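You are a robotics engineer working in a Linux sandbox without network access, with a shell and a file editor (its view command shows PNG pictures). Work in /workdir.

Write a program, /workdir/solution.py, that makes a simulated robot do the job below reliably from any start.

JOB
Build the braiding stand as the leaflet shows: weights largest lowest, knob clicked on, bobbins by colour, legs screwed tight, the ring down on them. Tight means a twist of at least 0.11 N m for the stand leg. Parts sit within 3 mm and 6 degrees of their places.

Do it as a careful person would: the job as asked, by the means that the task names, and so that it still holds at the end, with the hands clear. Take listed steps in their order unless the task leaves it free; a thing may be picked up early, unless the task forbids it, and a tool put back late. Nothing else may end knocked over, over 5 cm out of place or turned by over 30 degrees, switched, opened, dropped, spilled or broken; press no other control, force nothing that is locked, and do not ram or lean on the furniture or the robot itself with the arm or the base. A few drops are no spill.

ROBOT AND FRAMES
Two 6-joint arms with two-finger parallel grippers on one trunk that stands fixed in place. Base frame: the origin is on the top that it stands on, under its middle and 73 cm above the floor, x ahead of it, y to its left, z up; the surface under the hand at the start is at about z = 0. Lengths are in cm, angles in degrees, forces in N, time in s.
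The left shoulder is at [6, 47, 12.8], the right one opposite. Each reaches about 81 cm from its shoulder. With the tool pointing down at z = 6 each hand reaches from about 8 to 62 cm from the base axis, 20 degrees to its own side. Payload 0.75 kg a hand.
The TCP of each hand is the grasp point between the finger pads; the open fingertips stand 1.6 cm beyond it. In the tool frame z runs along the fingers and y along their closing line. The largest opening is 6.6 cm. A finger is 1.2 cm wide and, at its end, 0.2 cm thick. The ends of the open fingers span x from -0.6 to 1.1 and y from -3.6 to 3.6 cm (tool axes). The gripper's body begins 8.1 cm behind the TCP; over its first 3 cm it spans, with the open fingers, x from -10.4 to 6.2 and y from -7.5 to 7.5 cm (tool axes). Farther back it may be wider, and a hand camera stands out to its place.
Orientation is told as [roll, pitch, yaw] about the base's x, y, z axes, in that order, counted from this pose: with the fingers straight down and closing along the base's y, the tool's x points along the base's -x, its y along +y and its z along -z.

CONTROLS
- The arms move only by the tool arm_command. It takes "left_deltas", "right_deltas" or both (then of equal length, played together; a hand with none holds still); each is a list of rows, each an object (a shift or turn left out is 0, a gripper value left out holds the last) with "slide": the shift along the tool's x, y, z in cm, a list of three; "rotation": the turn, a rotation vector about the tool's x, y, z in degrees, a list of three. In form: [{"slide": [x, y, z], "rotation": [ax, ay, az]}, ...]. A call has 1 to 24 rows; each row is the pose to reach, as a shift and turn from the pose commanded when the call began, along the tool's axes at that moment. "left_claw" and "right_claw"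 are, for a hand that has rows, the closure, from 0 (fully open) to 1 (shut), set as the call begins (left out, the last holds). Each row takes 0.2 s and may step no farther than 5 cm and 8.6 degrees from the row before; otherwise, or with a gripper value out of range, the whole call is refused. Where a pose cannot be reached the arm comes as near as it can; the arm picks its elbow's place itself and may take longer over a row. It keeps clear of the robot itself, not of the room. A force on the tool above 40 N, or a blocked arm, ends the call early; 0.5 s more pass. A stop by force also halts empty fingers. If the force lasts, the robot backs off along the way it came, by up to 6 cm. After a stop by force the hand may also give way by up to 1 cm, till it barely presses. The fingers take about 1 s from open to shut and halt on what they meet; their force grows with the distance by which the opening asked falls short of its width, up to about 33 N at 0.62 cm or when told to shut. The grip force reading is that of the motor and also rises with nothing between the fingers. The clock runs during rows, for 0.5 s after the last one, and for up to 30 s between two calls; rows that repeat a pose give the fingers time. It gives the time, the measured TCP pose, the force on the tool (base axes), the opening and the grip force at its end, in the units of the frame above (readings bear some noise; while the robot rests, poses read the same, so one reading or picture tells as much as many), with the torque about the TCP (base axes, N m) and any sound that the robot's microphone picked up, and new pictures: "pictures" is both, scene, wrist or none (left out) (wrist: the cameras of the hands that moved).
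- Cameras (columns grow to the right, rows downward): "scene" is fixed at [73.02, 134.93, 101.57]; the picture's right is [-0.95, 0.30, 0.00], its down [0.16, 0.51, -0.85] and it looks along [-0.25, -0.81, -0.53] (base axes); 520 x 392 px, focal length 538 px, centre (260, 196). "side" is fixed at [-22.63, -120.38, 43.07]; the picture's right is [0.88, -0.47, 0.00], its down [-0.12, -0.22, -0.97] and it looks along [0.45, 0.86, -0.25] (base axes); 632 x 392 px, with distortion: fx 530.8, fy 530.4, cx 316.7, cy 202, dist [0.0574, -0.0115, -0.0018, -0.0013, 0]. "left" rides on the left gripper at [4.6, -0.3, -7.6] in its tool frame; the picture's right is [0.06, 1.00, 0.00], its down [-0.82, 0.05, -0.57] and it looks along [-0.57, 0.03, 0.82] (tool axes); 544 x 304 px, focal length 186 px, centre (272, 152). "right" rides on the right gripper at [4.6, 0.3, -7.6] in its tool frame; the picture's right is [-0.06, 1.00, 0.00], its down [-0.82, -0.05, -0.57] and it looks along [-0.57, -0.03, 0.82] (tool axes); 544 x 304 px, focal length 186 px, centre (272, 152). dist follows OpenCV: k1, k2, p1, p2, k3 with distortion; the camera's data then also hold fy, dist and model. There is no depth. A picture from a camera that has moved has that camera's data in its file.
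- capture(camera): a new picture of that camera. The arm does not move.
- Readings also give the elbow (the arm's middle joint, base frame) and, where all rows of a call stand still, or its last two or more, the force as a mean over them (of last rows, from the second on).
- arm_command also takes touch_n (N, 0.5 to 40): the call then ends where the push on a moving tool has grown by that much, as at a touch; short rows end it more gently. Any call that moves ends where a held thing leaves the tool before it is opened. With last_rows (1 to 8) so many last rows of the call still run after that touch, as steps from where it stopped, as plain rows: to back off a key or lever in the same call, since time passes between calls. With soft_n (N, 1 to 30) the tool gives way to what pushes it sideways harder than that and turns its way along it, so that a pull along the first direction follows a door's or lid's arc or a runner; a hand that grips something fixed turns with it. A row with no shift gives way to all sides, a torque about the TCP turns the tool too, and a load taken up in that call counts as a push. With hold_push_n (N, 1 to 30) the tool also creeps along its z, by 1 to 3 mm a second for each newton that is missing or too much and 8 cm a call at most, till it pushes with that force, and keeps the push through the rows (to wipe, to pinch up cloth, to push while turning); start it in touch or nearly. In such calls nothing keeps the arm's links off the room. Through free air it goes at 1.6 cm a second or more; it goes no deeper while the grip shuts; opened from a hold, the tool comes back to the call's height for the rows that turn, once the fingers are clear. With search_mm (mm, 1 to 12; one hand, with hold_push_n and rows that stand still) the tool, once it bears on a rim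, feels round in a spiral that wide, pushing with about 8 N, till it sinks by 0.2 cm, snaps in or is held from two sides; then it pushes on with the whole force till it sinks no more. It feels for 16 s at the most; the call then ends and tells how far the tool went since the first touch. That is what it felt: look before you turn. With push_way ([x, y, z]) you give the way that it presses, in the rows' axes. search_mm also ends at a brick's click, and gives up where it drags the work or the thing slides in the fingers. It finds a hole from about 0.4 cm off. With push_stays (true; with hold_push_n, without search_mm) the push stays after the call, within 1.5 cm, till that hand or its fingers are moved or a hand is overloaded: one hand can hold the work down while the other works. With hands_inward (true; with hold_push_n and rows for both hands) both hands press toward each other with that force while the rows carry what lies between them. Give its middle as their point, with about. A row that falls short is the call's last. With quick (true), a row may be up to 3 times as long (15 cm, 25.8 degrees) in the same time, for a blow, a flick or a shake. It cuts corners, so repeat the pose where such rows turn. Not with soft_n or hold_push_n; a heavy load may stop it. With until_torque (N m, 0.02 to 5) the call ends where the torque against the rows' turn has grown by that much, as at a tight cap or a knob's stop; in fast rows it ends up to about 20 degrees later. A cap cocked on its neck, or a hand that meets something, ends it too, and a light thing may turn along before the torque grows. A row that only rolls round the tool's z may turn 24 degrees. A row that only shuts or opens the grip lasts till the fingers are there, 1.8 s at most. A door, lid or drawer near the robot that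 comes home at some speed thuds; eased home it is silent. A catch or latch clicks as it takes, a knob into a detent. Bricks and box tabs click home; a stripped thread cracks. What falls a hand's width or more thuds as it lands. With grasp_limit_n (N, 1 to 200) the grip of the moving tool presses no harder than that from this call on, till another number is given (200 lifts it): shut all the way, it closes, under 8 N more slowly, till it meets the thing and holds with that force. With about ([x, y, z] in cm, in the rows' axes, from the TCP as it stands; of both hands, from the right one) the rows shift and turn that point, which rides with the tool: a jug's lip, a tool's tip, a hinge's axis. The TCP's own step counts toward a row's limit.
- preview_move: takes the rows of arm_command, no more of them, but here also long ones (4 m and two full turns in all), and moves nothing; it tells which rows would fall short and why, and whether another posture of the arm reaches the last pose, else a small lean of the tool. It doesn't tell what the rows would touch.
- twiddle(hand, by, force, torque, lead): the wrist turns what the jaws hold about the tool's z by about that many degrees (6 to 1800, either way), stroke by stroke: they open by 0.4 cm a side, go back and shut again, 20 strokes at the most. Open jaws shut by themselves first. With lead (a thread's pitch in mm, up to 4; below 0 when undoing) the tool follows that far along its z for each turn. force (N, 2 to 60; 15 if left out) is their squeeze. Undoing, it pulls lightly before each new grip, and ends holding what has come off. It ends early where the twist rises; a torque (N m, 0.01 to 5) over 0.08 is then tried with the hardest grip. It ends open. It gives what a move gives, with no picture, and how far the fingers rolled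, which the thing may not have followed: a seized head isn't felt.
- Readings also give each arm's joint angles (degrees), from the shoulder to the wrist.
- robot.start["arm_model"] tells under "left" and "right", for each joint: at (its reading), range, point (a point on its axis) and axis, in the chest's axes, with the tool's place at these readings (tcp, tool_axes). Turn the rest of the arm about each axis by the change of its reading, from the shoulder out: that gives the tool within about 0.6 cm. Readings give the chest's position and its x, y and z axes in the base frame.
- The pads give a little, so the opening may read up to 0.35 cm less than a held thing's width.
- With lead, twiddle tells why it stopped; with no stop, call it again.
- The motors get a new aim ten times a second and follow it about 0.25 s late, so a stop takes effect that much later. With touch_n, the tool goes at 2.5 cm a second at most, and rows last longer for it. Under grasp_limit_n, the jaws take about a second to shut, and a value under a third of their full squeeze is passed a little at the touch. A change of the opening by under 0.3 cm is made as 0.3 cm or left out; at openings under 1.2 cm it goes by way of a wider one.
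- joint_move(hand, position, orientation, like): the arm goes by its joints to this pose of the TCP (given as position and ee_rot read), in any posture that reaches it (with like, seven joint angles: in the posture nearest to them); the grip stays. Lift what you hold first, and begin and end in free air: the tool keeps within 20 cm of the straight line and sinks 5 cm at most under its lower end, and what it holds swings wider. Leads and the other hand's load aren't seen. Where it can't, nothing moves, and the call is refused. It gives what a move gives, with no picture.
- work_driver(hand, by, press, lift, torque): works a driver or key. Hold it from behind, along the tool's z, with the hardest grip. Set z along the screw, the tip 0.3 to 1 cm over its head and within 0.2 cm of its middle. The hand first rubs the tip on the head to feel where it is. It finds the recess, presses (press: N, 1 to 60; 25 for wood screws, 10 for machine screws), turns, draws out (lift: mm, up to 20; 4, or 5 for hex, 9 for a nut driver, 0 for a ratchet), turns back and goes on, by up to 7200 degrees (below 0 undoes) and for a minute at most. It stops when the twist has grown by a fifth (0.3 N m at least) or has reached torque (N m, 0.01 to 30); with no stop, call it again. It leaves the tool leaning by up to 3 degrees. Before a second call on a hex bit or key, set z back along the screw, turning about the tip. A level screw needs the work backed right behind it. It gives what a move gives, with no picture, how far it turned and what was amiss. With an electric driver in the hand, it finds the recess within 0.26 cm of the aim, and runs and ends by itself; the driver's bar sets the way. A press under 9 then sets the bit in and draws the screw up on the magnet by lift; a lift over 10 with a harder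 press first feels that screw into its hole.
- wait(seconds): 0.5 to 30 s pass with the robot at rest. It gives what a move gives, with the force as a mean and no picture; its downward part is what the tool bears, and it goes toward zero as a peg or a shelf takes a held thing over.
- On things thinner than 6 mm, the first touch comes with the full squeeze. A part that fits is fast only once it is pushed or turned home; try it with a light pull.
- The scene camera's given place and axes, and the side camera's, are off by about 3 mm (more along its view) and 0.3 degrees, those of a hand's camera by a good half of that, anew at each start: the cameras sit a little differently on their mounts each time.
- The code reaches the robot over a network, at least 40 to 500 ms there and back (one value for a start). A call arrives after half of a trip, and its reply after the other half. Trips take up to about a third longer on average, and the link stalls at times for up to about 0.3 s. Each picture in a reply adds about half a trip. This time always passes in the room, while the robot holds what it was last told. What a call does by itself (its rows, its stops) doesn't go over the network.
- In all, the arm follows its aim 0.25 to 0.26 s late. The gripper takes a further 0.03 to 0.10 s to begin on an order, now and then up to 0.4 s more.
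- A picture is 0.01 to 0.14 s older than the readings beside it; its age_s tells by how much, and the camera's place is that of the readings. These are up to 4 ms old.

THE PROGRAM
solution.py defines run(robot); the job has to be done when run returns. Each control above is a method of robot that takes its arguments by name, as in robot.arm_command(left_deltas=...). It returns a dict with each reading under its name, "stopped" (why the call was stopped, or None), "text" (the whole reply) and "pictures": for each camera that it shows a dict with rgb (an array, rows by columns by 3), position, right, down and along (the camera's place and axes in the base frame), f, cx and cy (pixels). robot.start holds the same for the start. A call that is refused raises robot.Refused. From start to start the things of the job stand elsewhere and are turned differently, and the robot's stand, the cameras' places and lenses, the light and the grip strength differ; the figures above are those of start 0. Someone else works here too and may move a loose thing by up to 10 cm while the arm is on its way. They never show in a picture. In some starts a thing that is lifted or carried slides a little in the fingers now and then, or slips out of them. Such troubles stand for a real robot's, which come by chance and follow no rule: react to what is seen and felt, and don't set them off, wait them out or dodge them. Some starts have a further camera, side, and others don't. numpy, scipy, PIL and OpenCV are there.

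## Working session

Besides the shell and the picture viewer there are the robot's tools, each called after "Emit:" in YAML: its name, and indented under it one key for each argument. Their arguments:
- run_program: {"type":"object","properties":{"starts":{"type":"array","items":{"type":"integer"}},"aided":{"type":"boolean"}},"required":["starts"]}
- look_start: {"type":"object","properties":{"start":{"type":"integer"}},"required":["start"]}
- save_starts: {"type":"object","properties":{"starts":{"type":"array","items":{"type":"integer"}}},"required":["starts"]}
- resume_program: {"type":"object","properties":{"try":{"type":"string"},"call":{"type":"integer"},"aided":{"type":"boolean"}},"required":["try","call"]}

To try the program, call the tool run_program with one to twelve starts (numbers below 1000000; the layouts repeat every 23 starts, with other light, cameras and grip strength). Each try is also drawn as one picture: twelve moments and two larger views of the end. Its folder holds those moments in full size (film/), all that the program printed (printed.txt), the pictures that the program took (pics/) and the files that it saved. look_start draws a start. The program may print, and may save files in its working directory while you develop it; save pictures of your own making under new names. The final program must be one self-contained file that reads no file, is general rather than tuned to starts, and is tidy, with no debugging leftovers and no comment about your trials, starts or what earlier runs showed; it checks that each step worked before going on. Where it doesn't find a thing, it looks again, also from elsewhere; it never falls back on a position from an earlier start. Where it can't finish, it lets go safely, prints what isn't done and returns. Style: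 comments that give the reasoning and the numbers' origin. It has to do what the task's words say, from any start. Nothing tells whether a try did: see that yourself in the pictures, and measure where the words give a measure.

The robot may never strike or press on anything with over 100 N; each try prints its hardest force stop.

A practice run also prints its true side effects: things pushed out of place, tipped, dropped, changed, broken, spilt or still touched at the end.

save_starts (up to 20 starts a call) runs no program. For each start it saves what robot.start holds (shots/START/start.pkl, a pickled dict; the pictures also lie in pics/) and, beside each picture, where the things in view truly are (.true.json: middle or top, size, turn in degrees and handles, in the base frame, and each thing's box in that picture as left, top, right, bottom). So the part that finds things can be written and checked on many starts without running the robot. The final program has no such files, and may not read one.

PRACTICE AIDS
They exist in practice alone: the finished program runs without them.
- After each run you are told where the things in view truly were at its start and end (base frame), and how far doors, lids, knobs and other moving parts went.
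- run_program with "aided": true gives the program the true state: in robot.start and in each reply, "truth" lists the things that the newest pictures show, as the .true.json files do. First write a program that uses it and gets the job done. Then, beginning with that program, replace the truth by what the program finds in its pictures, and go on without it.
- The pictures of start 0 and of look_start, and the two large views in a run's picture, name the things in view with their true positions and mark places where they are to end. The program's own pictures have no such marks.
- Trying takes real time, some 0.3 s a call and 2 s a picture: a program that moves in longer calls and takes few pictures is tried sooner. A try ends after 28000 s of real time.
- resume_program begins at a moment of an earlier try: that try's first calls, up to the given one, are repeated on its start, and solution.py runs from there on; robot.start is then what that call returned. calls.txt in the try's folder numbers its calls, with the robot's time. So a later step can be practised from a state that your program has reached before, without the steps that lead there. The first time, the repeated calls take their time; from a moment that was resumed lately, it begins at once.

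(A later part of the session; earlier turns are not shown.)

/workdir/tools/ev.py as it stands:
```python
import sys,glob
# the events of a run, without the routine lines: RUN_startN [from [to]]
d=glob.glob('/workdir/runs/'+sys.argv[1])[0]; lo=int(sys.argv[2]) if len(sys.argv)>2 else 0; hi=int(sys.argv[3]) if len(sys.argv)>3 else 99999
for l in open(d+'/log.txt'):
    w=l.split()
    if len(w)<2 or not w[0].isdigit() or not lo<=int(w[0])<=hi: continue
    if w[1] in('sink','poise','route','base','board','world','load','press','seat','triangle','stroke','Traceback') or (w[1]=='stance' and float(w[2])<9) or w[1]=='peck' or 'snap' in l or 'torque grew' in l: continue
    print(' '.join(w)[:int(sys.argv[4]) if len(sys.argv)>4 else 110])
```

```bash
cd /workdir; cat src/h_bench.py
```

```text
# ---------------------------------------------------------------- what lies where

SURE = .66      # from afar, true parts are mostly worth more than this and false ones less


class Part:
    """A loose part that is thought to lie at a frame; `worth` is how sure that is."""

    def __init__(self, kind, frame, worth, views=()):
        self.kind, self.frame, self.worth = kind, frame, worth
        self.views = views      # that showed it fallen; a single one leaves its tilt and height in doubt
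        heights = carry(frame, kind.points)[:, 2]
        self.place, self.top = np.r_[kind.middle(frame)[:2], heights.min()], heights.max()
        self.stands = tilt_of(frame) < 8 and (self.place[2] < .8 or kind is LEG)    # as it was laid out
        slant, half = norm(frame[:2, 2]), max(0, kind.height / 2 - kind.radius)
        self.cylinders = np.array([(*(self.place + along * frame[:3, 2])[:2], kind.radius * (1 + slant / 4), self.top)
                                   for along in np.linspace(-half, half, 1 + int(2 * half * slant))])

    def overlaps(self, other):
        """Whether both cannot be true; what has fallen may well lie on or against something."""
        radii = self.kind.radius, other.kind.radius
        return norm((self.place - other.place)[:2]) < (sum(radii) - .3 if self.stands and other.stands else max(radii))

    def repeats(self, other):
        return self.kind is other.kind and self.overlaps(other)


class Bench:
    """The robot's picture of the table, and the moves that keep it up to date."""

    def __init__(self, robot):
        self.left, self.right = self.arms = Arm(robot, 'left'), Arm(robot, 'right')
        self.calibration = Calibration(self.arms)
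        self.loose = []             # Parts; the less sure ones may overlap others
        self.refuted = []           # Parts that a close look or a grip did not bear out
        self.leads = {}             # for each kind, where one of them has last gone astray
        self.effort = 0             # how often the table was searched for the part that is next
        self.seated = []            # (kind, place in the base's frame)
        self.rack = []              # obstacles that stay when the legs have left it
        self.room = self.strangers = np.zeros((0, 4))
        self.margin = 0             # added around the room and the robot after a hand was stopped
        self.ceiling = 17           # the hands stay above this till the table has been surveyed
        self.parked, self.working = set(), self.left

    @property
    def base(self):
        return self.calibration.base

    @property
    def missing(self):
        return KIT[len(self.seated):]

    def refute(self, part):
        self.refuted.append(part)
        self.leads[part.kind] = part.place

    def refutations(self, part):
        return sum(other.kind is part.kind and norm(other.place - part.place) < 1 for other in self.refuted)

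    def credit(self, part):
        """How sure a part is; less so if its spot looks more like something else, or has misled before."""
        rival = any(other.worth > part.worth and other.overlaps(part) for other in self.loose)
        return min(part.worth, .8) - .12 * rival - .15 * self.refutations(part)

    def sure_parts(self, kind):
        """The loose parts of a kind that can be counted on; no more than the kit has left."""
        parts = [part for part in self.loose if part.kind is kind and self.credit(part) > SURE]
        return sorted(parts, key=lambda part: -part.worth)[:self.missing.count(kind)]

    def on_base(self, cylinders):
        return np.array([(*carry(self.base, (x, y, 0))[:2], radius, top) for x, y, radius, top in cylinders])

    def stand(self):
        """Cylinders for all that rises from the board."""
        return self.on_base([(0, 0, .4, ROD_TOP)] + [(*at, .25, PIN_TOP) for at in PINS]
                            + [(*at, .4, STUD_TOP) for at in STUDS]
                            + [(*seat[:2], kind.radius, seat[2] + kind.height) for kind, seat in self.seated])

    def obstacles(self, without=None):
        """All that a hand must keep clear of, but for the part that it is after."""
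        solid = [without] if without else []
        for part in sorted(self.loose, key=lambda part: -part.worth):
            if part.worth > .55 and not any(part.overlaps(other) for other in solid):
                solid.append(part)
        loose = [part.cylinders for part in solid]
        strangers = self.strangers[clearance(self.strangers, np.vstack(loose + [ROBOT])) > 2]
        # The board counts as 0.3 cm lower than it is, since the fingertips have to work just over it.
        rim = [rot_z(90 * k)[:2, :2] @ (BOARD - 1, along) for k in range(4) for along in np.arange(-10.5, 10, 1.5)]
        board = self.on_base([(*at, 1, BOARD_TOP - .3) for at in rim] + [(0, 0, BOARD, BOARD_TOP - .3)])
        unseen = [(0, 0, 999, self.ceiling)] if self.ceiling else []
        return np.vstack([np.vstack([ROBOT, self.room]) + (0, 0, self.margin, 0), board, self.stand(), strangers,
                          *loose[bool(without):], *self.rack, *unseen])

    def travel(self, arm, goal, lift=0):
        """Moves a hand to a pose; the other arm makes room first."""
        self.park(self.left if arm is self.right else self.right)
        self.parked.discard(arm)
        self.working = arm
        arm.renew_aim()
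        arm.tour(find_route(arm, goal, self.obstacles(), lift))

    def park(self, arm):
        """Puts a hand high in front of its own shoulder."""
        if arm not in self.parked:
            self.working = arm
            arm.renew_aim()
            arm.tour(find_route(arm, pose(arm.shoulder + (28, 0, 16), tool_axes(0)), self.obstacles(), 2))
            self.parked.add(arm)

    def views_of(self, arm, aims, distance):
        """Pictures of the table around each (x, y, yaw) that the arm can look at."""
        views = []
        for x, y, yaw in aims:
            tool = gaze(arm, np.array([x, y, 0.]), distance, yaw)
            if tool is not None and crowding(tool, hand_points(OPEN), self.obstacles()) < BLOCKED / 2:
                self.travel(arm, tool)
                if not arm.load:
                    arm.grip(OPEN)
                views.append(arm.look())
        return views

    def find_base(self, arm, doubt, known=True):
        """Finds the board from high up, looking first where it was last seen or in the table's middle."""
        x, y = self.base[:2, 3] if known else (30, 4)
        yaw = bearing(np.array([x, y, 0]) - arm.shoulder)
        for shift in ((0, 0), (-8, 0), (0, 12), (0, -12), (10, 0), (0, 26), (0, -26)):
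            for view in self.views_of(arm, [(x + shift[0], y + shift[1], yaw)], 44):
                place, score = match_wood([view], BOARD_TOP, board_shape, range(0, 90, 3))
                log('board', place, '%.2f' % score)  #D
                if score < (.35 if known else .6):
                    continue
                if known:       # the board looks alike at each quarter turn
                    place[2] = self.calibration.state[32] + wrap(place[2] - self.calibration.state[32], 90)
                    self.calibration.loosen(doubt)
                else:
                    self.calibration.set_base(place, doubt)
                start = inverse(view.camera) @ pose((*place[:2], 0), rot_z(place[2]))
                if self.calibration.observe(view, base_pieces(self.seated), start=start):
                    return view
        raise Failure('the base was not found')

    def calibrate(self, arm):
        """Looks at the base from the postures in which the arm will work on it."""
        centre = self.base[:3, 3]
        yaw = bearing(centre - arm.shoulder)
        views, postures = [], ((8, 22, 0, 0), (4, 15, 0, 0), (5, 14, 0, 65), (5, 14, 0, -65), (8, 12, 30, 0))
        for back, height, lean, twist in postures:
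            tool = pose(centre - back * heading(yaw) + height * UP, tool_axes(yaw + twist, lean))
            for _ in range(30):
                if arm.margin(tool) < 5:
                    tool[:3, 3] -= heading(yaw)
                elif crowding(tool, hand_points(OPEN), self.obstacles()) > 0:
                    tool[2, 3] += 1
            self.travel(arm, tool)
            views.append(arm.look())
            self.calibration.observe(views[-1], base_pieces())
        return views

    def find_triangle(self, views):
        """Turns the base's frame so that the red triangle, 10.5 cm from the rod, lies on its -y side."""
        redness = []
        for quarter in range(4):
            patch = carry(self.base @ pose(axes=rot_z(90 * quarter)), grid(BOARD_TOP, (-2, 2.1), (-10.9, -9.8), .2))
            steps = []
            for view in views:
                colours, seen = view.colours(patch)
                if seen.all():
                    red = (colours @ REDDER).mean(1)
                    steps.append(red[8:13].mean() - max(red[:4].mean(), red[-4:].mean()))
            redness.append(np.median(steps) if steps else 0)
        log('triangle', np.array(redness))  #D
        if max(redness) < .1:
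            raise Failure('the triangle on the base was not found')
        self.calibration.state[32] += 90 * np.argmax(redness)

    def on_table(self, place):
        """False for the base, and for the leaflet with its pictures of the parts."""
        return abs(carry(inverse(self.base), place)).max() > BOARD and clearance(place[None], self.room)[0] > 0

    def note(self, part):
        """Enters a part that was seen beyond doubt in place of all that it overlaps."""
        self.loose = [other for other in self.loose if not other.overlaps(part)] + [part]

    def note_small_parts(self, views):
        """Tells anew which weights, knobs and bobbins stand on what the views show of the table."""
        def outdated(part):     # it takes the sight of bare table to strike off a part that was sure
            middle = part.kind.middle(part.frame)
            return any(new.worth > SURE and new.repeats(part) for new in fresh) or any(
                view.has_in_sight(middle, part.kind.radius) and (self.credit(part) < SURE or view.is_bare(middle))
                for view in views)

        fresh = [Part(kind, pose(place), worth) for worth, kind, place in find_parts(views)]
        self.loose = [part for part in self.loose if part.kind in (LEG, RING) or not outdated(part)]
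        for part in fresh:
            if part.worth > .4 and self.on_table(part.place) and not any(map(part.repeats, self.loose)):
                self.loose.append(part)

    def note_fallen(self, views, kind):
        """Looks among the things that are not accounted for for a part that may lie in any way."""
        sure = [part for other in set(self.missing) for part in self.sure_parts(other)]
        placed = [(part.kind, part.frame) for part in sure] + [(k, self.base @ pose(seat)) for k, seat in self.seated]
        for view, (other, frame) in product(views, placed):
            view.hide(other, frame, 2)
        known = np.vstack([ROBOT, self.stand(), self.room, self.strangers, *self.rack]
                          + [part.cylinders for part in sure])
        found = []
        for place in strays(views, self.base, known)[:10]:
            fit = self.fit_loose(views, kind, place)
            if fit and worth_of(kind, fit) > .55:
                part = Part(kind, kind.settled(fit.frame), worth_of(kind, fit), views)
                log('  stray', part.place, '%.2f %d %.0f' % (fit.share(), fit.count, tilt_of(fit.frame)))  #D
                if not any(map(part.overlaps, sure)):
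                    found.append((self.credit(part) + .3 * fit.share(), part))
        if found:
            self.note(max(found, key=lambda item: item[0])[1])

    def fit_loose(self, views, kind, place, hints=()):
        """Fits a part that may have fallen; it can only be propped up beside something else."""
        others = [part.cylinders for part in self.loose if part.worth > SURE and norm((part.place - place)[:2]) > 1.5]
        from_rim = abs(abs(carry(inverse(self.base), place))[:2].max() - BOARD)
        room = min(from_rim, clearance(place[None], np.vstack([self.stand(), self.room, *self.rack, *others]))[0])
        return fit_fallen(views, kind, place, self.base, room < max(kind.radius, kind.height / 2) + 1, hints)

    def note_legs(self, views):
        self.loose = [part for part in self.loose if part.kind is not LEG]
        legs = [(place, worth) for place, worth in find_legs(views) if self.on_table(place)]
        if self.ceiling:        # as long as nothing has been touched, the legs show where the rack is
            self.rack = [(*place[:2], *size) for place, _ in legs for size in ((2.8, RACK_TOP), (.4, RACK_TOP + 2.5))]
        for place, worth in legs:
            racked = clearance(place[None], np.reshape(self.rack, (-1, 4)))[0] < -1
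            self.loose.append(Part(LEG, pose(place + racked * RACK_TOP * UP), worth))

    def note_ring(self, views):
        self.loose = [part for part in self.loose if part.kind is not RING]
        frame = find_ring(views, self.base)
        if frame is not None:
            self.loose.append(Part(RING, frame, 1))

    def survey_left(self, distance=42):
        return self.views_of(self.left, [(42, 28, 0), (28, 28, 0), (14, 28, 0), (20, 28, -45), (22, 36, -90),
                                         (22, 22, -90)], distance)

    def survey_right(self, distance=35):
        """Two sweeps at right angles; the strips are 0.4 of the distance wide and overlap."""
        step = distance / 3.5
        return self.views_of(self.right, [(33, y, 90) for y in np.arange(4, -50, -step)]
                             + [(x, -26, 0) for x in np.arange(58, 2, -step)], distance)

    def explore(self):
        """Calibrates both arms on the base and finds everything on the table."""
        base_views = [self.find_base(self.left, 5, known=False)]
        left_views = self.survey_left()
        self.note_legs(left_views)
        self.ceiling = 5        # with the legs known, only low parts are left to find
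        base_views += self.calibrate(self.left)
        base_views += [self.find_base(self.right, .05)] + self.calibrate(self.right)
        self.find_triangle(base_views + left_views)
        self.ceiling = 17
        views = self.survey_right()
        self.note_legs(left_views)      # once more, with the finished calibration
        self.note_ring(left_views)
        self.note_small_parts(views + left_views)
        self.ceiling = None
        known = np.vstack([self.obstacles(), (*self.base[:2, 3], BOARD, 0)])
        self.room, self.strangers = find_clutter(views + left_views, known)
        self.loose = [part for part in self.loose if self.on_table(part.place)]
        # What resembles a part of which enough were found is something else, also when one goes astray.
        for kind in set(KIT):
            sure = self.sure_parts(kind)
            if len(sure) == KIT.count(kind):
                self.refuted += [part for part in self.loose if part.kind is kind and not any(map(part.repeats, sure))]
        show_world(self)  #D

    def views_around(self, place):
        """Four views from different sides of the table within some 15 cm of a place."""
        arm = min(self.arms, key=lambda arm: norm(place - arm.shoulder))
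        yaw = bearing(place - arm.shoulder)
        return self.views_of(arm, [(*(place + along * heading(yaw))[:2], yaw + twist)
                                   for along, twist in ((-7, 0), (0, 60), (0, -60), (7, 0))], 30)

    def search_for(self, kind, near, effort):
        """Looks for a part again: around where it was, then on the board, then all over the table."""
        large = kind in (LEG, RING)
        views = self.views_around(near) if near is not None else []
        if effort > 0 or near is None:
            views += self.views_around(self.base[:3, 3])
        if effort > 1 or large:
            wide = self.survey_left(42 - 2 * effort)
            self.note_legs(wide)
            views += wide
        if effort > large:
            views += self.survey_right(35 if effort < 3 else 26)
        self.note_small_parts(views)
        if effort > 1 or large:
            self.note_ring(views)
        if kind is not RING and len(self.sure_parts(kind)) < self.missing.count(kind):
            self.note_fallen(views, kind)
        show_world(self)  #D
```

```bash
cd /workdir; cat src/i_build.py
```

```text
# ---------------------------------------------------------------- building

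class Builder(Bench):
    """Carries out the leaflet's steps, and checks each."""

    # ---- taking a part

    def look_closely(self, view, part):
        """The part as a close view shows it, or None. Whatever else lies there is noted instead."""
        kind, fits, views = part.kind, [], [view, *part.views]
        self.loose.remove(part)
        if kind is RING:
            rise, tilt = (.5, 1.5) if tilt_of(part.frame) > 2 else (.2, .2)
            spread = spread_of((1, 1, rise), (tilt, tilt, 4))
            fits.append((kind, view.fit_placed(kind.pieces, part.frame, spread, (12, 8, 5, 3, 2, 2))))
        elif part.stands:
            fits.append((kind, fit_standing(view, kind, part.place, .45 if kind is LEG else .25)))
        # From afar a toppled knob looks much like a standing one.
        if kind is KNOB or not (part.stands or kind is RING):
            fits.append((kind, self.fit_loose(views, kind, part.place, [part.frame])))
        tried = []
        for other, place in suspects(view) if kind not in (LEG, RING) else ():
            near = norm((place - part.place)[:2])
            fresh = not any(other is k and norm(place - p) < .6 for k, p in tried)
            if fresh and (near < 2.5 and other in self.missing or other is kind and near < 12):
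                tried.append((other, place))
                fits.append((other, fit_standing(view, other, place, .25)))
        found = []
        for other, fit in sorted((item for item in fits if item[1]), key=lambda item: -item[1].merit()):
            seen = Part(other, other.settled(fit.frame), 1 + fit.share(), views)
            log('  close', other.name, '%.2f' % fit.share(), fit.count, seen.place, '%.0f' % tilt_of(seen.frame))  #D
            # Weights and knob have look-alikes in the other kit, so they must fit better.
            enough = .75 if other in WEIGHTS and seen.stands else .66 if other is KNOB and seen.stands else .5
            if fit.share() > enough and has_its_colour(view, other, seen.frame) and not any(map(seen.overlaps, found)):
                self.note(seen)
                found.append(seen)
        shot(view, 'pre', *[(inverse(view.camera) @ p.frame, p.kind.pieces) for p in found])  #D
        return min((p for p in found if p.kind is kind), key=lambda p: norm(p.place - part.place), default=None)

    def take(self, part, move):
        """Picks a part up as planned; returns False if it does not lie as the plan had it."""
        arm, kind, tool = move.arm, part.kind, move.source @ move.hold
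        over = part.top + 3 + TIP - tool[2, 3]
        self.travel(arm, raised(tool, over + 2 * self.refutations(part)))
        arm.grip(OPEN)
        seen = self.look_closely(arm.look(), part)
        if seen is None:
            self.refute(part)
            return False
        frame = kind.alike(seen.frame, move.source)
        change, tool = difference(frame @ move.hold, tool), frame @ move.hold
        if norm(change[:3]) > 1.2 or norm(change[3:]) > 15:
            return False
        arm.grip(kind.opening)
        arm.tour(plumb_line(arm, tool, np.linspace(over - 1, .7, 4)), 2.)
        pinch = np.array([0, 0, 1.])
        arm.poise(tool, pinch, .5, .12)
        arm.sink(pinch, carry(tool, pinch)[2] + .15)
        arm.relax()
        # The fingers centre the part and square it with their faces; along these it stays as it is.
        offset = difference(inverse(arm.tool()) @ frame, inverse(move.hold))
        held = displaced(inverse(move.hold), offset * [1, 0, 1, 0, 1, kind is RING])
        arm.grip(0)
        self.loose.remove(seen)
        log(' grip %.2f' % arm.width, difference(held, inverse(move.hold)))  #D
        give = .8 if kind in BOBBINS.values() else .45      # the pads give by 0.35 cm, and so does thread
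        if not -give < arm.width - kind.width < .25:
            self.refute(seen)
            arm.grip(kind.opening)
            arm.tour(plumb_line(arm, arm.tool(), np.linspace(0, over, 5)[1:]), 2.)
            return False
        arm.load, arm.held = kind, held
        arm.tour(plumb_line(arm, arm.tool(), (1, 2, 3, 4)), 1.5, free=False)
        return True

    def measure_hold(self, view):
        """Fits the held part in a view: it can slide and swing between the pads, but not across them."""
        def attempt(start, slide, swing, handicap, reaches=(6, 4, 3, 2, 2)):
            spread = lever @ spread_of((slide, .08, slide), (1, swing, 2 if kind is RING else .01), axes) @ lever.T
            fit = view.fit(kind.in_hand, guess, spread, reaches, view.fingers, start)
            # The larger the change and the fewer the edge points, the better it has to fit.
            change = difference(fit.frame, guess)
            surprise = handicap + .1 * change @ np.linalg.solve(spread, change)
            return fit.share() - surprise / np.sqrt(len(fit.good) + 1), fit

        arm = view.arm
        kind, back = arm.load, inverse(arm.lens())
        guess, axes = back @ arm.held, back[:3, :3]
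        lever = np.eye(6)       # it swings about where it is pinched
        lever[:3, 3:] = np.radians(np.cross(np.eye(3), guess[:3, 3] - carry(back, UP * (kind.height < 3)))).T
        fits = [attempt(displaced(guess, lever @ np.r_[axes @ (x, 0, z), axes @ (0, angle, 0)]), slide, swing, handicap)
                for slide, swing, handicap in ((.25, 3, 0), (.6, 12, .8))
                for x, angle, z in box((0, -slide, slide), (0, -swing, swing), (0, -slide, slide))]
        if kind is LEG:     # its head is so near the camera that a fit only finds it from within 0.2 cm
            frame = max(fits, key=lambda item: item[0])[1].frame
            fits += [attempt(frame @ pose(along * UP), 1, 12, 1, (14, 9, 6, 4, 3, 2)) for along in np.arange(-6, 7) * .3]
        fit = max(fits, key=lambda item: item[0])[1]
        log('  load %.2f %d' % (fit.share(), fit.count), difference(arm.lens() @ fit.frame, arm.held), arm.width)  #D
        if fit.share() > .45:
            arm.held = arm.lens() @ fit.frame

    def look_at_load(self, arm):
        """Measures how the part now sits in the fingers, and tells whether the base is in its place."""
        view = arm.look()
        if arm.has_lost_load():
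            raise Failure(f'the {arm.load.name} has left the fingers')
        self.measure_hold(view)
        view.hide(arm.load, arm.tool() @ arm.held, 5)
        shot(view, 'load', (inverse(arm.lens()) @ arm.held, arm.load.pieces), (self.calibration.seen_from(view, self.calibration.state), base_pieces(self.seated)))  #D
        return self.calibration.observe(view, base_pieces(self.seated))

    @staticmethod
    def tool_for(arm, frame):
        """The tool's pose that brings the held part to a frame."""
        return frame @ inverse(arm.held)

    def stance_costs(self, arm, frames, rise):
        return stance_costs(arm, arm.load, inverse(arm.held), frames, rise, self.obstacles())

    def let_go(self, arm):
        """Opens without pressing on anything, and rises clear of the part."""
        part = Part(arm.load, arm.tool() @ arm.held, 1)
        arm.relax()
        arm.load = None
        arm.grip(part.kind.opening)
        over = part.top + 1.5 - carry(arm.tool(), FINGERTIPS)[2]
        arm.tour(plumb_line(arm, arm.tool(), np.linspace(0, over, 5)[1:]), 2.)

    # ---- putting it on the table

    def free_places(self, kind, cost, count):
        """The cheapest places, 5 cm apart, that have room on the table for a part and the fingers."""
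        places, chosen = grid(0, (8, 50), (-40, 40), 2.).reshape(-1, 3), []
        roomy = clearance(places, self.obstacles()) > max(kind.radius, kind.height / 2) + 2.2
        for at in sorted(places[roomy], key=cost):
            if len(chosen) < count and all(norm(at - other) > 5 for other in chosen):
                chosen.append(at)
        return chosen

    def put_down(self, arm, places):
        """Stands the held part on the one of these places that suits the hand best."""
        kind = arm.load
        for rise in (3, .6):        # a look in between tells how it sits in the fingers by now
            frames = [frame for at in places for frame in set_downs(kind, inverse(arm.held), pose(at))]
            costs = self.stance_costs(arm, frames, 1)
            if costs.min(initial=np.inf) > BLOCKED:
                raise Failure(f'there is no room to put the {kind.name} down')
            costs += [norm(turn_of((self.tool_for(arm, frame) @ inverse(arm.tool()))[:3, :3])) / 30 for frame in frames]
            frame, places = frames[costs.argmin()], [places[costs.argmin() // len(YAWS)]]
            self.travel(arm, self.tool_for(arm, raised(frame, rise)))
            self.look_at_load(arm)
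        arm.sink(arm.held[:3, 3], -.5)
        frame = arm.tool() @ arm.held
        upright = pose(frame[:3, 3] * (1, 1, 0), rot_z(bearing(frame[:, 0])))
        self.note(Part(kind, kind.settled(frame) if kind.stays_lying(inverse(arm.held)) else upright, 1))
        self.let_go(arm)

    def set_aside(self, arm):
        """Stands what the hand holds on the table nearby, well within its reach."""
        def cost(place):
            return norm(place - here) + 3 * max(0, norm(place - arm.shoulder) - 50)

        here = arm.tool()[:3, 3]
        if arm.load:
            self.put_down(arm, self.free_places(arm.load, cost, 8))

    def relay(self, part, target, rise):
        """The best Move to a place on the table from which a second one leads on, costed with both."""
        def span(place):
            return max(50, *(norm((place - arm.shoulder)[:2]) for arm in self.arms)) + .05 * norm(place - part.place)

        best, obstacles = Move(), self.obstacles(part)
        # Either both arms reach the place, or it is close by and only serves to stand the part up.
        for place in (self.free_places(part.kind, span, 4)
                      + self.free_places(part.kind, lambda at: norm(at - part.place), 1 if part.stands else 4)):
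            first = best_move(self.arms, part.kind, part.frame, pose(place), 1, obstacles)
            if first.cost + 3 < best.cost:
                first.cost += 3 + best_move(self.arms, part.kind, pose(place), target, rise, obstacles).cost
                best = min(best, first, key=lambda move: move.cost)
        return best

    # ---- putting it on its peg

    def better_twist(self, arm, frame, rise):
        """A part that has swung in the fingers needs another lean of the hand, maybe from another side."""
        twists = YAWS[::6 if arm.load is RING else 1]
        costs = self.stance_costs(arm, [frame @ pose(axes=rot_z(twist)) for twist in twists], rise)
        log('  stance %.1f best %.1f' % (costs[0], costs.min()))  #D
        if costs.min() > BLOCKED:
            raise Failure(f'the {arm.load.name} sits askew in the fingers')
        return twists[costs.argmin()] if costs[0] > costs.min() + 4 else 0

    def foot_from(self, arm, seat):
        """Where the held part's foot is, counted from a seat in the base's frame."""
        return carry(inverse(self.base) @ arm.tool(), arm.held[:3, 3]) - seat

    def thread(self, arm, seat, top, yaw):
        """Lowers the held part over its peg; `seat` is in the base's frame, `top` the peg's height.

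        The base stands loose and would be dragged along by a part that feels around on the peg.
        So the part comes straight down, and if it lands on the peg it lifts and tries anew where
        the hole is most likely to be, given the places at which it was not.
        """
        def frame(height, aside=(0, 0)):
            return self.base @ pose((*seat[:2] + aside, height), rot_z(yaw))

        # The pictures place part and peg to about 0.1 cm, and the chamfers catch about 0.13 cm.
        spots = grid(0, (-.48, .5), (-.48, .5), .04).reshape(-1, 3)[:, :2]
        belief = 1 / (1 + (norm(spots, axis=1) / .2) ** 2) ** 3
        catch = np.exp(-(cdist(spots, spots) / .16) ** 2)
        kind, gap = arm.load, None
        for _ in range(14):
            twist = self.better_twist(arm, frame(seat[2]), top + .8 - seat[2])
            if twist or gap is None:
                yaw, gap = yaw + twist, 2
                self.travel(arm, self.tool_for(arm, frame(top + gap)))
            elif gap == 2:
                gap = .8
                arm.straight(self.tool_for(arm, frame(top + gap)))
            else:
                foot, aside = arm.held[:3, 3], spots[np.argmax(catch @ belief)]
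                arm.poise(self.tool_for(arm, frame(top, aside)), foot, .6, .05)
                arm.nudge(top - .1 - arm.slopes_at(foot)[0][2])
                tried = [self.foot_from(arm, seat)[:2]]
                log(' peck', aside, tried[0])  #D
                if arm.sink(foot, top - .7):
                    return
                log(' missed', self.foot_from(arm, seat))  #D
                tried.append(self.foot_from(arm, seat)[:2])     # pressing slides it by about 0.1 cm
                belief *= 1 - .85 * np.exp(-(cdist(spots, tried).min(1) / .14) ** 4)
                self.calibration.loosen(.03)
                arm.nudge(top + gap - arm.slopes_at(foot)[0][2])
            # The ring hides the base; it goes by the view that was taken just before it was lifted.
            if not self.look_at_load(arm) and gap < 2 and kind is not RING:
                raise Failure('the base is not where it was')
        raise Failure(f'the {kind.name} does not go onto its peg')

    def mount(self, arm, seat, top, yaw):
        """Threads the held part on, lowers it to its seat and lets go once a picture shows it there."""
        kind, arm.heard = arm.load, ''
        self.thread(arm, seat, top, yaw)
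        # A leg rests on its thread, 0.4 cm up, till it is screwed down.
        foot, rest = arm.held[:3, 3], seat[2] + (.4 if kind is LEG else 0)
        if arm.slopes_at(foot)[0][2] > rest + 1:
            frame = arm.tool() @ arm.held
            frame[:3, 3] = carry(self.base, (*seat[:2], rest + .3))
            arm.straight(self.tool_for(arm, frame), .8, free=False)
        arm.sink(foot, rest + (-.3 if kind in (KNOB, LEG, RING) else .15))
        self.calibration.loosen(.2)
        if kind is KNOB:
            arm.press(32)
        else:
            arm.relax()
            self.look_at_load(arm)
            miss = self.foot_from(arm, (*seat[:2], rest))
            log(' seat', miss, arm.heard)  #D
            # The ring is pressed home later; weights and bobbins fit loosely and slide down by themselves.
            if norm(miss[:2]) > .5 or miss[2] > {LEG: .55, RING: .9}.get(kind, 1.2):
                raise Failure(f'the {kind.name} does not reach its seat')
        self.seated.append((kind, seat))
        self.let_go(arm)

    def push(self, place, width, force):
        """Presses on a place with the fingertips so far apart; tells how far above it they stayed."""
        arm = self.working
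        axes = tool_axes(bearing(place - arm.shoulder))
        tool = within_reach(arm, pose(place - TIP * axes[:, 2], axes), FINGERTIPS)
        self.travel(arm, raised(tool, 3))
        arm.grip(width)
        arm.straight(raised(tool, 1.2))
        arm.poise(tool, FINGERTIPS, 1, .1)
        arm.sink(FINGERTIPS, place[2] - 1)
        arm.press(force)
        height = carry(arm.tool(), box((-.6, .6), (0,), (TIP,)))[:, 2].min()
        arm.relax()
        arm.tour(plumb_line(arm, arm.tool(), (1, 2, 3)), 2.)
        self.calibration.loosen(.2)
        log(' push %.2f' % (height - place[2]), arm.heard)  #D
        return height - place[2]

    def click_knob(self):
        """A weak grip slides on the knob before the catch takes; then the shut fingertips press it."""
        if 'snap' not in self.working.heard:
            kind, seat = self.seated[-1]
            self.push(carry(self.base, seat + kind.height * UP), 0, 32)
        if 'snap' not in self.working.heard:
            raise Failure('the knob was not heard to click')

    def settle_ring(self):
        """Presses on both sides of the bore: where the ring's middle is down, all of it is."""
        kind, seat = self.seated[-1]
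        if self.push(carry(self.base, seat + kind.height * UP), OPEN, 14) > .3:
            raise Failure('the ring does not go down on the legs')

    # ---- from the table to the seat

    def plan(self, parts, seat, top):
        """The easiest of these parts, a Move for it, and whether that ends at the seat or on the table."""
        target, rise = self.base @ pose(seat), top + .8 - seat[2]
        part, move = min(((part, best_move(self.arms, part.kind, part.frame, target, rise, self.obstacles(part)))
                          for part in parts), key=lambda pair: pair[1].cost)
        # A leg topples easily, so it is stood on the table only if nothing else helps.
        relay = self.relay(part, target, rise) if move.cost > (BLOCKED if part.kind is LEG else 7) else move
        log(' move %.1f relay %.1f' % (move.cost, relay.cost), part.place, '%.0f' % tilt_of(part.frame))  #D
        return (part, move, True) if move.cost <= relay.cost else (part, relay, False)

    def choose(self, kind, seat, top):
        """Plans for the surest part of this kind in reach, and looks harder and harder if there is none."""
        def rank(part):     # what has fallen may lie in the way of its twin
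            return self.credit(part) + .2 * (self.credit(part) > .6 and not part.stands)

        while True:
            astray = kind in self.leads and len(self.sure_parts(kind)) < self.missing.count(kind)
            parts = [part for part in self.loose if part.kind is kind and self.credit(part) > .58 - .05 * self.effort]
            while parts and (self.effort or not astray):
                best = [part for part in parts if rank(part) > max(map(rank, parts)) - .08]
                part, move, direct = self.plan(best, seat, top)
                if move.cost < BLOCKED * (1 + part.stands + self.effort / 3):       # the obstacles are drawn large
                    return part, move, direct
                parts.remove(part)
                part.worth = min(part.worth, .6)    # so the next search tells anew how it lies
            if self.effort == 4:
                raise GivenUp(f'the {kind.name} was not found within reach')
            self.search_for(kind, self.leads.get(kind), self.effort)
            self.effort += 1

    def install(self, kind, seat, top):
        """Finds a part of this kind and mounts it, by way of the table where no one arm reaches both."""
        seat, count, trouble = np.array(seat, float), len(self.seated), f'the {kind.name} could not be picked up'
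        self.effort = misses = 0
        log('INSTALL', kind.name, seat)  #D
        for _ in range(14):
            try:
                if misses > 1:      # a fresh grip may do better
                    self.set_aside(self.working)
                if not self.working.load:
                    misses, (part, move, direct) = 0, self.choose(kind, seat, top)
                    log('  %s lean %.0f' % (move.arm.side, 180 - tilt_of(move.hold)), move.arm.readings_for(move.source @ move.hold), move.arm.readings_for(move.target @ move.hold))  #D
                    if kind is RING and direct:
                        self.look_at_stand(move.arm, move.target @ move.hold)
                    if not self.take(part, move):
                        continue
                    self.effort = 0
                if direct:
                    self.mount(move.arm, seat, top, bearing((inverse(self.base) @ move.target)[:, 0]))
                else:
                    self.put_down(move.arm, [kind.middle(move.target) * (1, 1, 0)])
            except Failure as failure:
                trouble, misses = str(failure), misses + 1
                if self.recover(trouble) and self.has_landed(kind, seat):
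                    self.seated.append((kind, seat))
            if len(self.seated) > count:
                return
        raise GivenUp(trouble)

    def has_landed(self, kind, seat):
        """Whether a part that has slipped out near its peg has slid down onto its seat."""
        arm, frame, views = self.working, self.base @ pose(seat), []
        if norm((self.leads[kind] - frame[:3, 3])[:2]) < 4:
            aims = [(*frame[:2, 3], bearing(frame[:3, 3] - arm.shoulder) + twist) for twist in (0, 60)]
            with suppress(Failure):
                views = self.views_of(arm, aims, seat[2] + kind.height + 15)
        if not views:
            return False
        fit = fit_through(views, kind.pieces, frame, spread_of((.1, .1, .3), 1))
        log('  landed %.2f' % fit.share(), difference(fit.frame, frame))  #D
        return worth_of(kind, fit) > .65 and norm(difference(fit.frame, frame)[:3]) < .6

    def look_at_stand(self, arm, tool):
        """Calibrates an arm on the base from just over a pose, so that it can go there blind."""
        self.travel(arm, raised(tool, 4))
        arm.grip(OPEN)
        if not self.calibration.observe(arm.look(), base_pieces(self.seated)):
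            raise Failure('the base is not where it was')

    def recover(self, trouble):
        """Lifts the working hand clear after a mishap and finds the base anew; True if it lost its load."""
        print('Mishap:', trouble)
        arm = self.working
        lost = arm.load and arm.has_lost_load()
        if lost:
            self.leads[arm.load], arm.load = carry(arm.tool(), arm.held[:3, 3]), None
        elif not arm.aim_known:
            self.margin = min(self.margin + .5, 2)
        with suppress(Failure):
            if not arm.load:
                arm.grip(arm.width + 1.6)
            arm.tour(plumb_line(arm, arm.tool(), (2, 4, 6, 8)), 1.5, free=False)
            if arm.load is not RING:        # which would hide it
                self.find_base(arm, 2)
        return lost

    # ---- screwing a leg tight

    def screw(self, at):
        """Screws a leg down by upright strokes of the tool's roll; False if no leg stands there."""
        def upright(arm):
            """The grip's pose: so low that the rail clears the legs' tops by 2 cm, which spares reach."""
            place = carry(self.base, (*at, 11.5))
            return pose(place, tool_axes(bearing(place - arm.shoulder) + 150))

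        def twist():
            arm.send([arm.aim + 2.5 * roll, arm.aim + 5 * roll])
            return abs(np.dot(arm.reply[arm.side + '_torque'], arm.tool()[:3, 2]))

        arm, roll = min(self.arms, key=lambda arm: strain(arm, upright(arm))), np.eye(6)[5]
        log('TIGHTEN', arm.side, arm.readings_for(upright(arm)))  #D
        self.travel(arm, raised(upright(arm), 8.5))
        arm.grip(4.6)
        arm.tour(plumb_line(arm, upright(arm), (6, 4, 2, .3)), 2.)
        # Tight is 0.11 N m, and the wrist's own friction adds 0.03 to the reading. The first stop has
        # to show more, since it may have come while the twist was only beginning to rise.
        enough = .17
        for _ in range(9):      # the thread has 3.2 turns, a stroke 0.8
            arm.renew_aim()
            self.calibration.observe(arm.look(), base_pieces(self.seated))
            arm.poise(upright(arm), np.zeros(3), 0, .08)
            arm.grip(0)
            if arm.width < LEG.width / 2:
                self.recover('the leg does not stand on its stud')
                return False
            if abs(arm.width - LEG.width) > .5:
                raise Failure('the leg sits askew in the fingers')
            arm.send([arm.aim + 290 * roll], until_torque=.09)
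            log('  stroke', bool(arm.reply['stopped']), arm.q, carry(inverse(self.base) @ arm.tool(), np.zeros(3)) - (*at, 0), arm.width)  #D
            # The reading scatters by 0.04 N m, so take the mean of four. The pads slip at about
            # 0.2 N m, which keeps the thread from being stripped.
            reached = np.mean([twist() for _ in range(4)]) if arm.reply['stopped'] else 0
            if reached: log('   twist %.3f' % reached, arm.heard)  #D
            arm.relax()
            arm.grip(3.8)
            self.calibration.loosen(.15)
            if reached >= enough:
                arm.tour(plumb_line(arm, arm.tool(), (2, 4, 6, 8.5)), 2.)
                return True
            enough = .14 if reached else enough
            arm.send([arm.aim + (-150 - arm.q[5]) * roll])
        raise Failure('a leg does not get tight')

    def fix_leg(self, at):
        """Stands a leg on a stud and screws it tight; one that has toppled off is fetched again."""
        for _ in range(3):
            self.install(LEG, (*at, BOARD_TOP), STUD_TOP)
            if self.persist(self.screw, at):
                return
            self.leads[LEG] = carry(self.base, self.seated.pop()[1])
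        raise GivenUp('a leg does not stay on its stud')

    def persist(self, step, *arguments):
        """Tries a step up to three times."""
        for _ in range(3):
            try:
                return step(*arguments)
            except Failure as failure:
                trouble = str(failure)
                self.recover(trouble)
        raise GivenUp(trouble)

    # ---- the leaflet

    def farthest_first(self, places, arm):
        return sorted(places, key=lambda at: -norm(carry(self.base, (*at, 0)) - arm.shoulder))

    def check(self, step, *arguments):
        """Persists at a step whose failure is reported, but is no reason to leave the rest undone."""
        try:
            self.persist(step, *arguments)
        except GivenUp as trouble:
            print('Not done:', trouble)

    def build(self):
        self.persist(self.explore)
        height = BOARD_TOP
        for kind in WEIGHTS + [KNOB]:
            if 'w' in SKIP: break  #D
            self.install(kind, (0, 0, height), ROD_TOP)
            height += kind.height
        self.check(self.click_knob)
        for colour, kind in BOBBINS.items():
            if 'b' in SKIP: break  #D
            pins = [at for at, wanted in zip(PINS, PIN_COLOURS) if wanted == colour]
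            for at in self.farthest_first(pins, self.right):
                self.install(kind, (*at, BOARD_TOP), PIN_TOP)
        if 'l' in SKIP: return  #D
        # The far legs come first, while no others stand in the way of the leaning hand.
        for at in self.farthest_first(STUDS, self.left):
            self.fix_leg(at)
        self.install(RING, (0, 0, BOARD_TOP + LEG_SHOULDER), BOARD_TOP + LEG.height)
        self.check(self.settle_ring)


def run(robot):
    builder = Builder(robot)
    try:
        builder.build()
    except Exception as trouble:        # whatever it is, the hands still have to let go and withdraw
        log(traceback.format_exc())  #D
        print('Not done:', trouble)
        print('Not mounted:', ', '.join(kind.name for kind in builder.missing) or 'nothing')
    for arm in sorted(builder.arms, key=lambda arm: arm is not builder.working):
        for step in (builder.set_aside, builder.park):
            with suppress(robot.Refused):
                builder.check(step, arm)
```

```bash
cd /workdir; python3 tools/ev.py 038_start20 805 860 | cut -c1-220; ls runs/038_start20 | tail -30; cat tools/env.py
```

```text
809 grip 5.54 [-0.27 0. -0.18 -0. -1.28 -0.35]
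812 ** stopped: None heard: thud
812 DROP ring 0.29 [39.75 14.73 20.96]
812 FAILURE dropped on purpose
837 move 0.5 relay 0.5 [38.26 17.22 0. ] 0
837 left lean 8 [-36.67 19.98 105.09 0.49 45.46 -2.28] [-61.33 30.36 57.17 6.35 86.58 -54.43]
839 FAILURE the base is not where it was
842 move 0.5 relay 0.5 [38.26 17.22 0. ] 0
842 left lean 8 [-36.67 19.98 105.09 0.49 45.46 -2.27] [-61.32 30.32 57.24 6.36 86.56 -54.54]
844 FAILURE the base is not where it was
847 move 0.5 relay 0.5 [38.26 17.22 0. ] 0
847 left lean 8 [-36.67 19.98 105.08 0.5 45.46 -2.27] [-61.34 30.27 57.32 6.37 86.54 -54.58]
849 FAILURE the base is not where it was
852 move 0.5 relay 0.5 [38.26 17.22 0. ] 0
852 left lean 8 [-36.67 19.99 105.08 0.5 45.46 -2.27] [-61.34 30.32 57.25 6.37 86.57 -54.56]
854 FAILURE the base is not where it was
857 move 0.5 relay 0.5 [38.26 17.22 0. ] 0
857 left lean 8 [-36.67 19.99 105.08 0.5 45.46 -2.27] [-61.34 30.36 57.18 6.37 86.6 -54.59]
859 FAILURE the base is not where it was
s0396_load.jpg
s0402_pre.jpg
s0411_load.jpg
s0413_load.jpg
s0423_load.jpg
s0429_pre.jpg
s0439_load.jpg
s0441_load.jpg
s0451_load.jpg
s0458_pre.jpg
s0468_load.jpg
s0470_load.jpg
s0481_load.jpg
s0535_pre.jpg
s0545_load.jpg
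s0547_load.jpg
s0560_load.jpg
s0615_pre.jpg
s0650_world.jpg
s0652_pre.jpg
s0661_load.jpg
s0663_load.jpg
s0671_load.jpg
s0723_pre.jpg
s0732_load.jpg
s0734_load.jpg
s0749_load.jpg
s0803_pre.jpg
s0837_world.jpg
solution.py
import sys,glob,time; sys.path[:0]=['/workdir/tools']
from sheet import *
_last=last; tile=grid
for f in sorted(glob.glob('/workdir/src/[a-y]_*.py')): exec(compile(open(f).read(),f,'exec'))
def log(*a): pass
def shot(*a,**k): pass
def show_world(*a): pass
np.set_printoptions(precision=2,suppress=True,linewidth=200)
def draw(v,frame,pieces,s=2,o=None,col=(0,0,255)):
    o=up(v.rgb,s) if o is None else o
    for p in pieces:
        c=carry(frame,in_front(frame,p.corners))
        if len(c)<3: continue
        h=cv2.convexHull(v.pixels(c).astype(np.float32))
        cv2.polylines(o,[(((h+.5)*s-.5).clip(-3e4,3e4)*16).astype(np.int32)],True,col,1,cv2.LINE_AA,4)
    return o
class Stub:
    def __init__(s,start): s.start=start
def views_of(d):
    """(index, picture, last readings) of every capture in a recorded run"""
    r=rec(d); arms={k:Arm(Stub(r['start']),k) for k in ('left','right')}; out=[]
    for i,(n,kw,rp) in enumerate(r['calls']):
        if n=='capture' and kw['camera'] in arms:
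            a=arms[kw['camera']]; p=dict(pic(rp)); p['rgb']=cv2.imdecode(p['rgb'],1)
            a.q=a.refined(a.q,camera_pose(p)@inverse(a.mount)); v=View(p,a); v.i=i; v.truth=rp.get('truth'); out.append(v)
        elif 'left_position' in rp:
            for a in arms.values(): a.read(rp)
    return r,arms,out
def survey(d):
    r,arms,vs=views_of(d); C=Calibration([arms['left'],arms['right']]); tags={i:t for t,i in r['tags'] if t!='state'}
    C.state[:]=r['tags'][-1][1]
    for v in vs: v.tag=tags.get(v.i,'cal')
    return r,C,vs

KINDS={k.name:k for k in WEIGHTS+[KNOB,LEG,RING]+list(BOBBINS.values())}
def shots_of(d):
    """views of a full run that have a recorded state: (view, calibration at that time, seated)"""
    r=rec(d); arms={k:Arm(Stub(r['start']),k) for k in ('left','right')}; C=Calibration([arms['left'],arms['right']]); tags={int(f.split('/')[-1][1:5]):f.split('_')[-1][:-4] for f in glob.glob(d+'/s[0-9]*.jpg')}
    for i,(n,kw,rp) in enumerate(r['calls']):
        if n=='capture' and i+1 in r['states']:
            st=r['states'][i+1]; C.state[:]=st['state']; C.spread=st['spread'].copy(); a=arms[kw['camera']]; p=dict(pic(rp)); p['rgb']=cv2.imdecode(p['rgb'],1)
            a.load=KINDS.get(st['load']); a.held=st['held']
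            a.q=a.refined(a.q,camera_pose(p)@inverse(a.mount)); v=View(p,a); v.i=i+1; v.tag=tags.get(i+1); yield v,C,[(KINDS[k],x) for k,x in st['seated']]
        elif 'left_position' in rp:
            for a in arms.values(): a.read(rp)
```

```bash
cd /workdir; grep -n "base\|board" runs/038_start20/log.txt | tail -30 | cut -c1-200; ls exp tools; cat exp/dev*.py 2>/dev/null | head -80; cat tools/mk.sh; cat tools/t70.py
```

```text
795: 869   base 0.79 56 [ 0.02  0.04  0.03 -0.   -0.05  0.07]
796: 869 FAILURE the base is not where it was
798: 872 board [33.5 -2.5  0. ] 0.69
799: 872   base 0.92 103 [ 0.02  0.02  0.02  0.   -0.02  0.02]
803: 874   base 0.78 54 [ 0.04  0.02  0.03  0.   -0.    0.03]
804: 874 FAILURE the base is not where it was
806: 877 board [33.5 -2.5  0. ] 0.69
807: 877   base 0.93 101 [-0.01 -0.01 -0.    0.    0.02 -0.  ]
811: 879   base 0.79 57 [ 0.02  0.02  0.02 -0.   -0.03  0.04]
812: 879 FAILURE the base is not where it was
814: 882 board [33.5 -2.5  0. ] 0.69
815: 882   base 0.93 103 [0.   0.01 0.01 0.   0.01 0.01]
819: 884   base 0.80 56 [ 0.04  0.02  0.02 -0.   -0.    0.01]
820: 884 FAILURE the base is not where it was
822: 887 board [33.5 -2.5  0. ] 0.69
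823: 887   base 0.90 99 [ 0.02 -0.02 -0.03  0.    0.02 -0.  ]
827: 889   base 0.80 57 [ 0.    0.01  0.02  0.01 -0.03  0.05]
828: 889 FAILURE the base is not where it was
830: 892 board [33.5 -2.5  0. ] 0.69
831: 892   base 0.90 99 [-0.    0.02  0.03 -0.    0.02 -0.  ]
835: 894   base 0.81 58 [ 0.01  0.02  0.01 -0.   -0.02  0.02]
836: 894 FAILURE the base is not where it was
838: 897 board [33.5 -2.5  0. ] 0.69
839: 897   base 0.92 107 [-0.    0.01  0.   -0.   -0.03  0.04]
843: 899   base 0.80 56 [ 0.03  0.02  0.02  0.   -0.03  0.04]
844: 899 FAILURE the base is not where it was
846: 902 board [33.5 -2.5  0. ] 0.69
847: 902   base 0.90 101 [ 0.   -0.02 -0.02  0.    0.    0.01]
862:<run_path>.GivenUp: the base is not where it was
864: 902 NOT DONE the base is not where it was
exp:
body.py
cal.pkl
dev.py
drop2.py
drop3.py
drop4.py
drops.py
e1.py
e2.py
e3.py
e4.py
e5.py
e6.py
kin.py
lib0.py
vis0.py
x0.py
x1.py
x2.py
x3.py
x4.py
x5.py
x6.py
y1.py

tools:
drops.py
ed.py
env.py
env_head.txt
ev.py
final.sh
held.py
last.py
lint.py
mg.py
mk.sh
pk.py
sheet.py
st.py
t1.py
t10.py
t11.py
t12.py
t13.py
t14.py
t15.py
t16.py
t17.py
t18.py
t19.py
t2.py
t20.py
t21.py
t22.py
t23.py
t24.py
t25.py
t26.py
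t27.py
t28.py
t29.py
t3.py
t30.py
t31.py
t32.py
t33.py
t34.py
t35.py
t36.py
t37.py
t38.py
t39.py
t4.py
t40.py
t41.py
t42.py
t43.py
t44.py
t45.py
t46.py
t47.py
t48.py
t49.py
t5.py
t50.py
t51.py
t52.py
t53.py
t54.py
t55.py
t56.py
t57.py
t58.py
t59.py
t6.py
t60.py
t61.py
t62.py
t63.py
t64.py
t65.py
t66.py
t67.py
t68.py
t69.py
t7.py
t70.py
t71.py
t72.py
t73.py
t74.py
t75.py
t8.py
t9.py

# ================================================================ development only
import pickle, time, traceback
np.set_printoptions(precision=2, suppress=True, linewidth=200)
LOG = open('log.txt', 'w') if 'NOLOG' not in globals() else None
REC = None
def log(*a):
    if LOG: print('%4d' % (len(REC.calls) if REC else 0), *a, file=LOG, flush=True)
class Recorder:
    def __init__(s, robot):
        s.robot, s.start, s.Refused, s.calls = robot, robot.start, robot.Refused, []
    def __getattr__(s, name):
        f = getattr(s.robot, name)
        def call(**kw):
            r = f(**kw); slim = dict(r)
            if r.get('pictures'):
                slim['pictures'] = {k: {**p, 'rgb': cv2.imencode('.png', p['rgb'], [cv2.IMWRITE_PNG_COMPRESSION, 1])[1]} for k, p in r['pictures'].items()}
            s.calls.append((name, kw, slim))
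            if r.get('stopped') or r.get('heard'): log('** stopped:', r.get('stopped'), 'heard:', r.get('heard'))
            return r
        return call
    def dump(s, **more):
        pickle.dump(dict(start=s.start, calls=s.calls, **more), open('rec.pkl', 'wb'))
STATES = {}
def shot(view, tag, *models, s=2):
    if not LOG: return
    o = cv2.resize(view.rgb, None, fx=s, fy=s, interpolation=cv2.INTER_CUBIC)
    for frame, pieces in models:
        for p in pieces:
            c = carry(frame, in_front(frame, p.corners))
            if len(c) < 3: continue
            h = cv2.convexHull(view.pixels(c).astype(np.float32))
            cv2.polylines(o, [(((h + .5) * s - .5).clip(-3e4, 3e4) * 16).astype(np.int32)], True, (0, 0, 255), 1, cv2.LINE_AA, 4)
    cv2.imwrite('s%04d_%s.jpg' % (len(REC.calls), tag), o[..., ::-1], [cv2.IMWRITE_JPEG_QUALITY, 90])
    import copy
    STATES[len(REC.calls)] = dict(state=BUILDER.calibration.state.copy(), spread=BUILDER.calibration.spread.copy(), held=view.arm.held, load=view.arm.load and view.arm.load.name, seated=[(k.name, p) for k, p in BUILDER.seated])
def show_world(b):
    if not LOG: return
    o = np.full((800, 560, 3), 255, np.uint8); f = lambda p: (int(60 + p[0] * 6), int(370 - p[1] * 6))
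    for x, y, r, t in sorted(b.obstacles().tolist(), key=lambda c: c[3]):
        if r < 100: cv2.circle(o, f((x, y)), max(1, int(r * 6)), (int(max(0, 230 - t * 8)),) * 3, -1)
    for p in b.loose:
        if p.worth > .5: cv2.putText(o, '%s%.0f' % (p.kind.name[:3], p.worth * 100), f(p.place), 0, .4, (0, 0, 255))
    cv2.imwrite('s%04d_world.jpg' % len(REC.calls), o)
    log('world', [(p.kind.name, p.place.round(1).tolist(), round(float(p.worth), 2)) for p in b.loose if p.worth > .55])
plain_run, plain_init, plain_print = run, Builder.__init__, print
def noted_init(s, robot):
    global BUILDER
    BUILDER = s; plain_init(s, robot)
Builder.__init__ = noted_init
def print(*a, **k):
    plain_print(*a, **k)
    if 'file' not in k: log('FAILURE' if a[0] == 'Mishap:' else 'NOT DONE', *a[1:])
def run(robot):
    global REC
    REC = Recorder(robot); t0 = time.time()
    try:
        plain_run(REC); log('DONE')
    except Exception:
        log(traceback.format_exc()); plain_print(traceback.format_exc()[-400:])
    finally:
        log('real %.0f cpu %.0f' % (time.time() - t0, time.process_time())); REC.dump(states=STATES)
#!/bin/bash
# usage: mk.sh [skip letters w b l] [extra files]
cd /workdir; S="$1"; shift; (cat src/[a-y]_*.py exp/dev.py "$@"; echo; echo "SKIP = '$S'") > solution.py; python3 -c "import ast;ast.parse(open('solution.py').read())"
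exec(open('/workdir/tools/env.py').read())
def search_views(d):
    """views after the ring's drop, grouped by search; the calibration is the last one recorded before"""
    L=open(d+'/log.txt').read().split('\n'); drop=[int(l.split()[0]) for l in L if 'DROP ring' in l]
    if not drop: return None
    worlds=[int(l.split()[0]) for l in L if ' world ' in l and int(l.split()[0])>drop[0]]
    r,arms,vs=views_of(d); C=Calibration([arms['left'],arms['right']])
    k=max(i for i in r['states'] if i<=drop[0]); C.state[:]=r['states'][k]['state']; C.spread=r['states'][k]['spread'].copy()
    seated=[(KINDS[a],b) for a,b in r['states'][k]['seated']]
    vs=[v for v in vs if v.i>=drop[0]]
    C.loosen(2); v=vs[0]
    place,score=match_wood([v],BOARD_TOP,board_shape,range(0,90,3)); place[2]=C.state[32]+wrap(place[2]-C.state[32],90)
    ok=C.observe(v,base_pieces(seated),start=inverse(v.camera)@pose((*place[:2],0),rot_z(place[2])))
    truth=[x for v in vs if v.i<worlds[0] for x in (r['calls'][v.i][2].get('truth') or []) if 'ring' in x['name']]
    truth+=[x for n,kw,rp in r['calls'][drop[0]+1:worlds[0]] for x in (rp.get('truth') or []) if 'ring' in x['name']]
    return C,seated,[v for v in vs[1:] if v.i<worlds[0]],truth,ok
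if __name__=='__main__':
  ims=[]
  for s in sys.argv[1:]:
    out=search_views('runs/036_start'+s)
    if not out: continue
    C,seated,vs,truth,ok=out
    print(s,ok,len(vs),truth[:1], match_wood(vs[4:],RING.height,ring_shape,[0],C.base[:3,3]))
    ims+= [v.rgb[...,::-1] for v in vs[:3]]
  cv2.imwrite('view/a.png',np.vstack([np.hstack(ims[i:i+3]) for i in range(0,len(ims),3)]))
```

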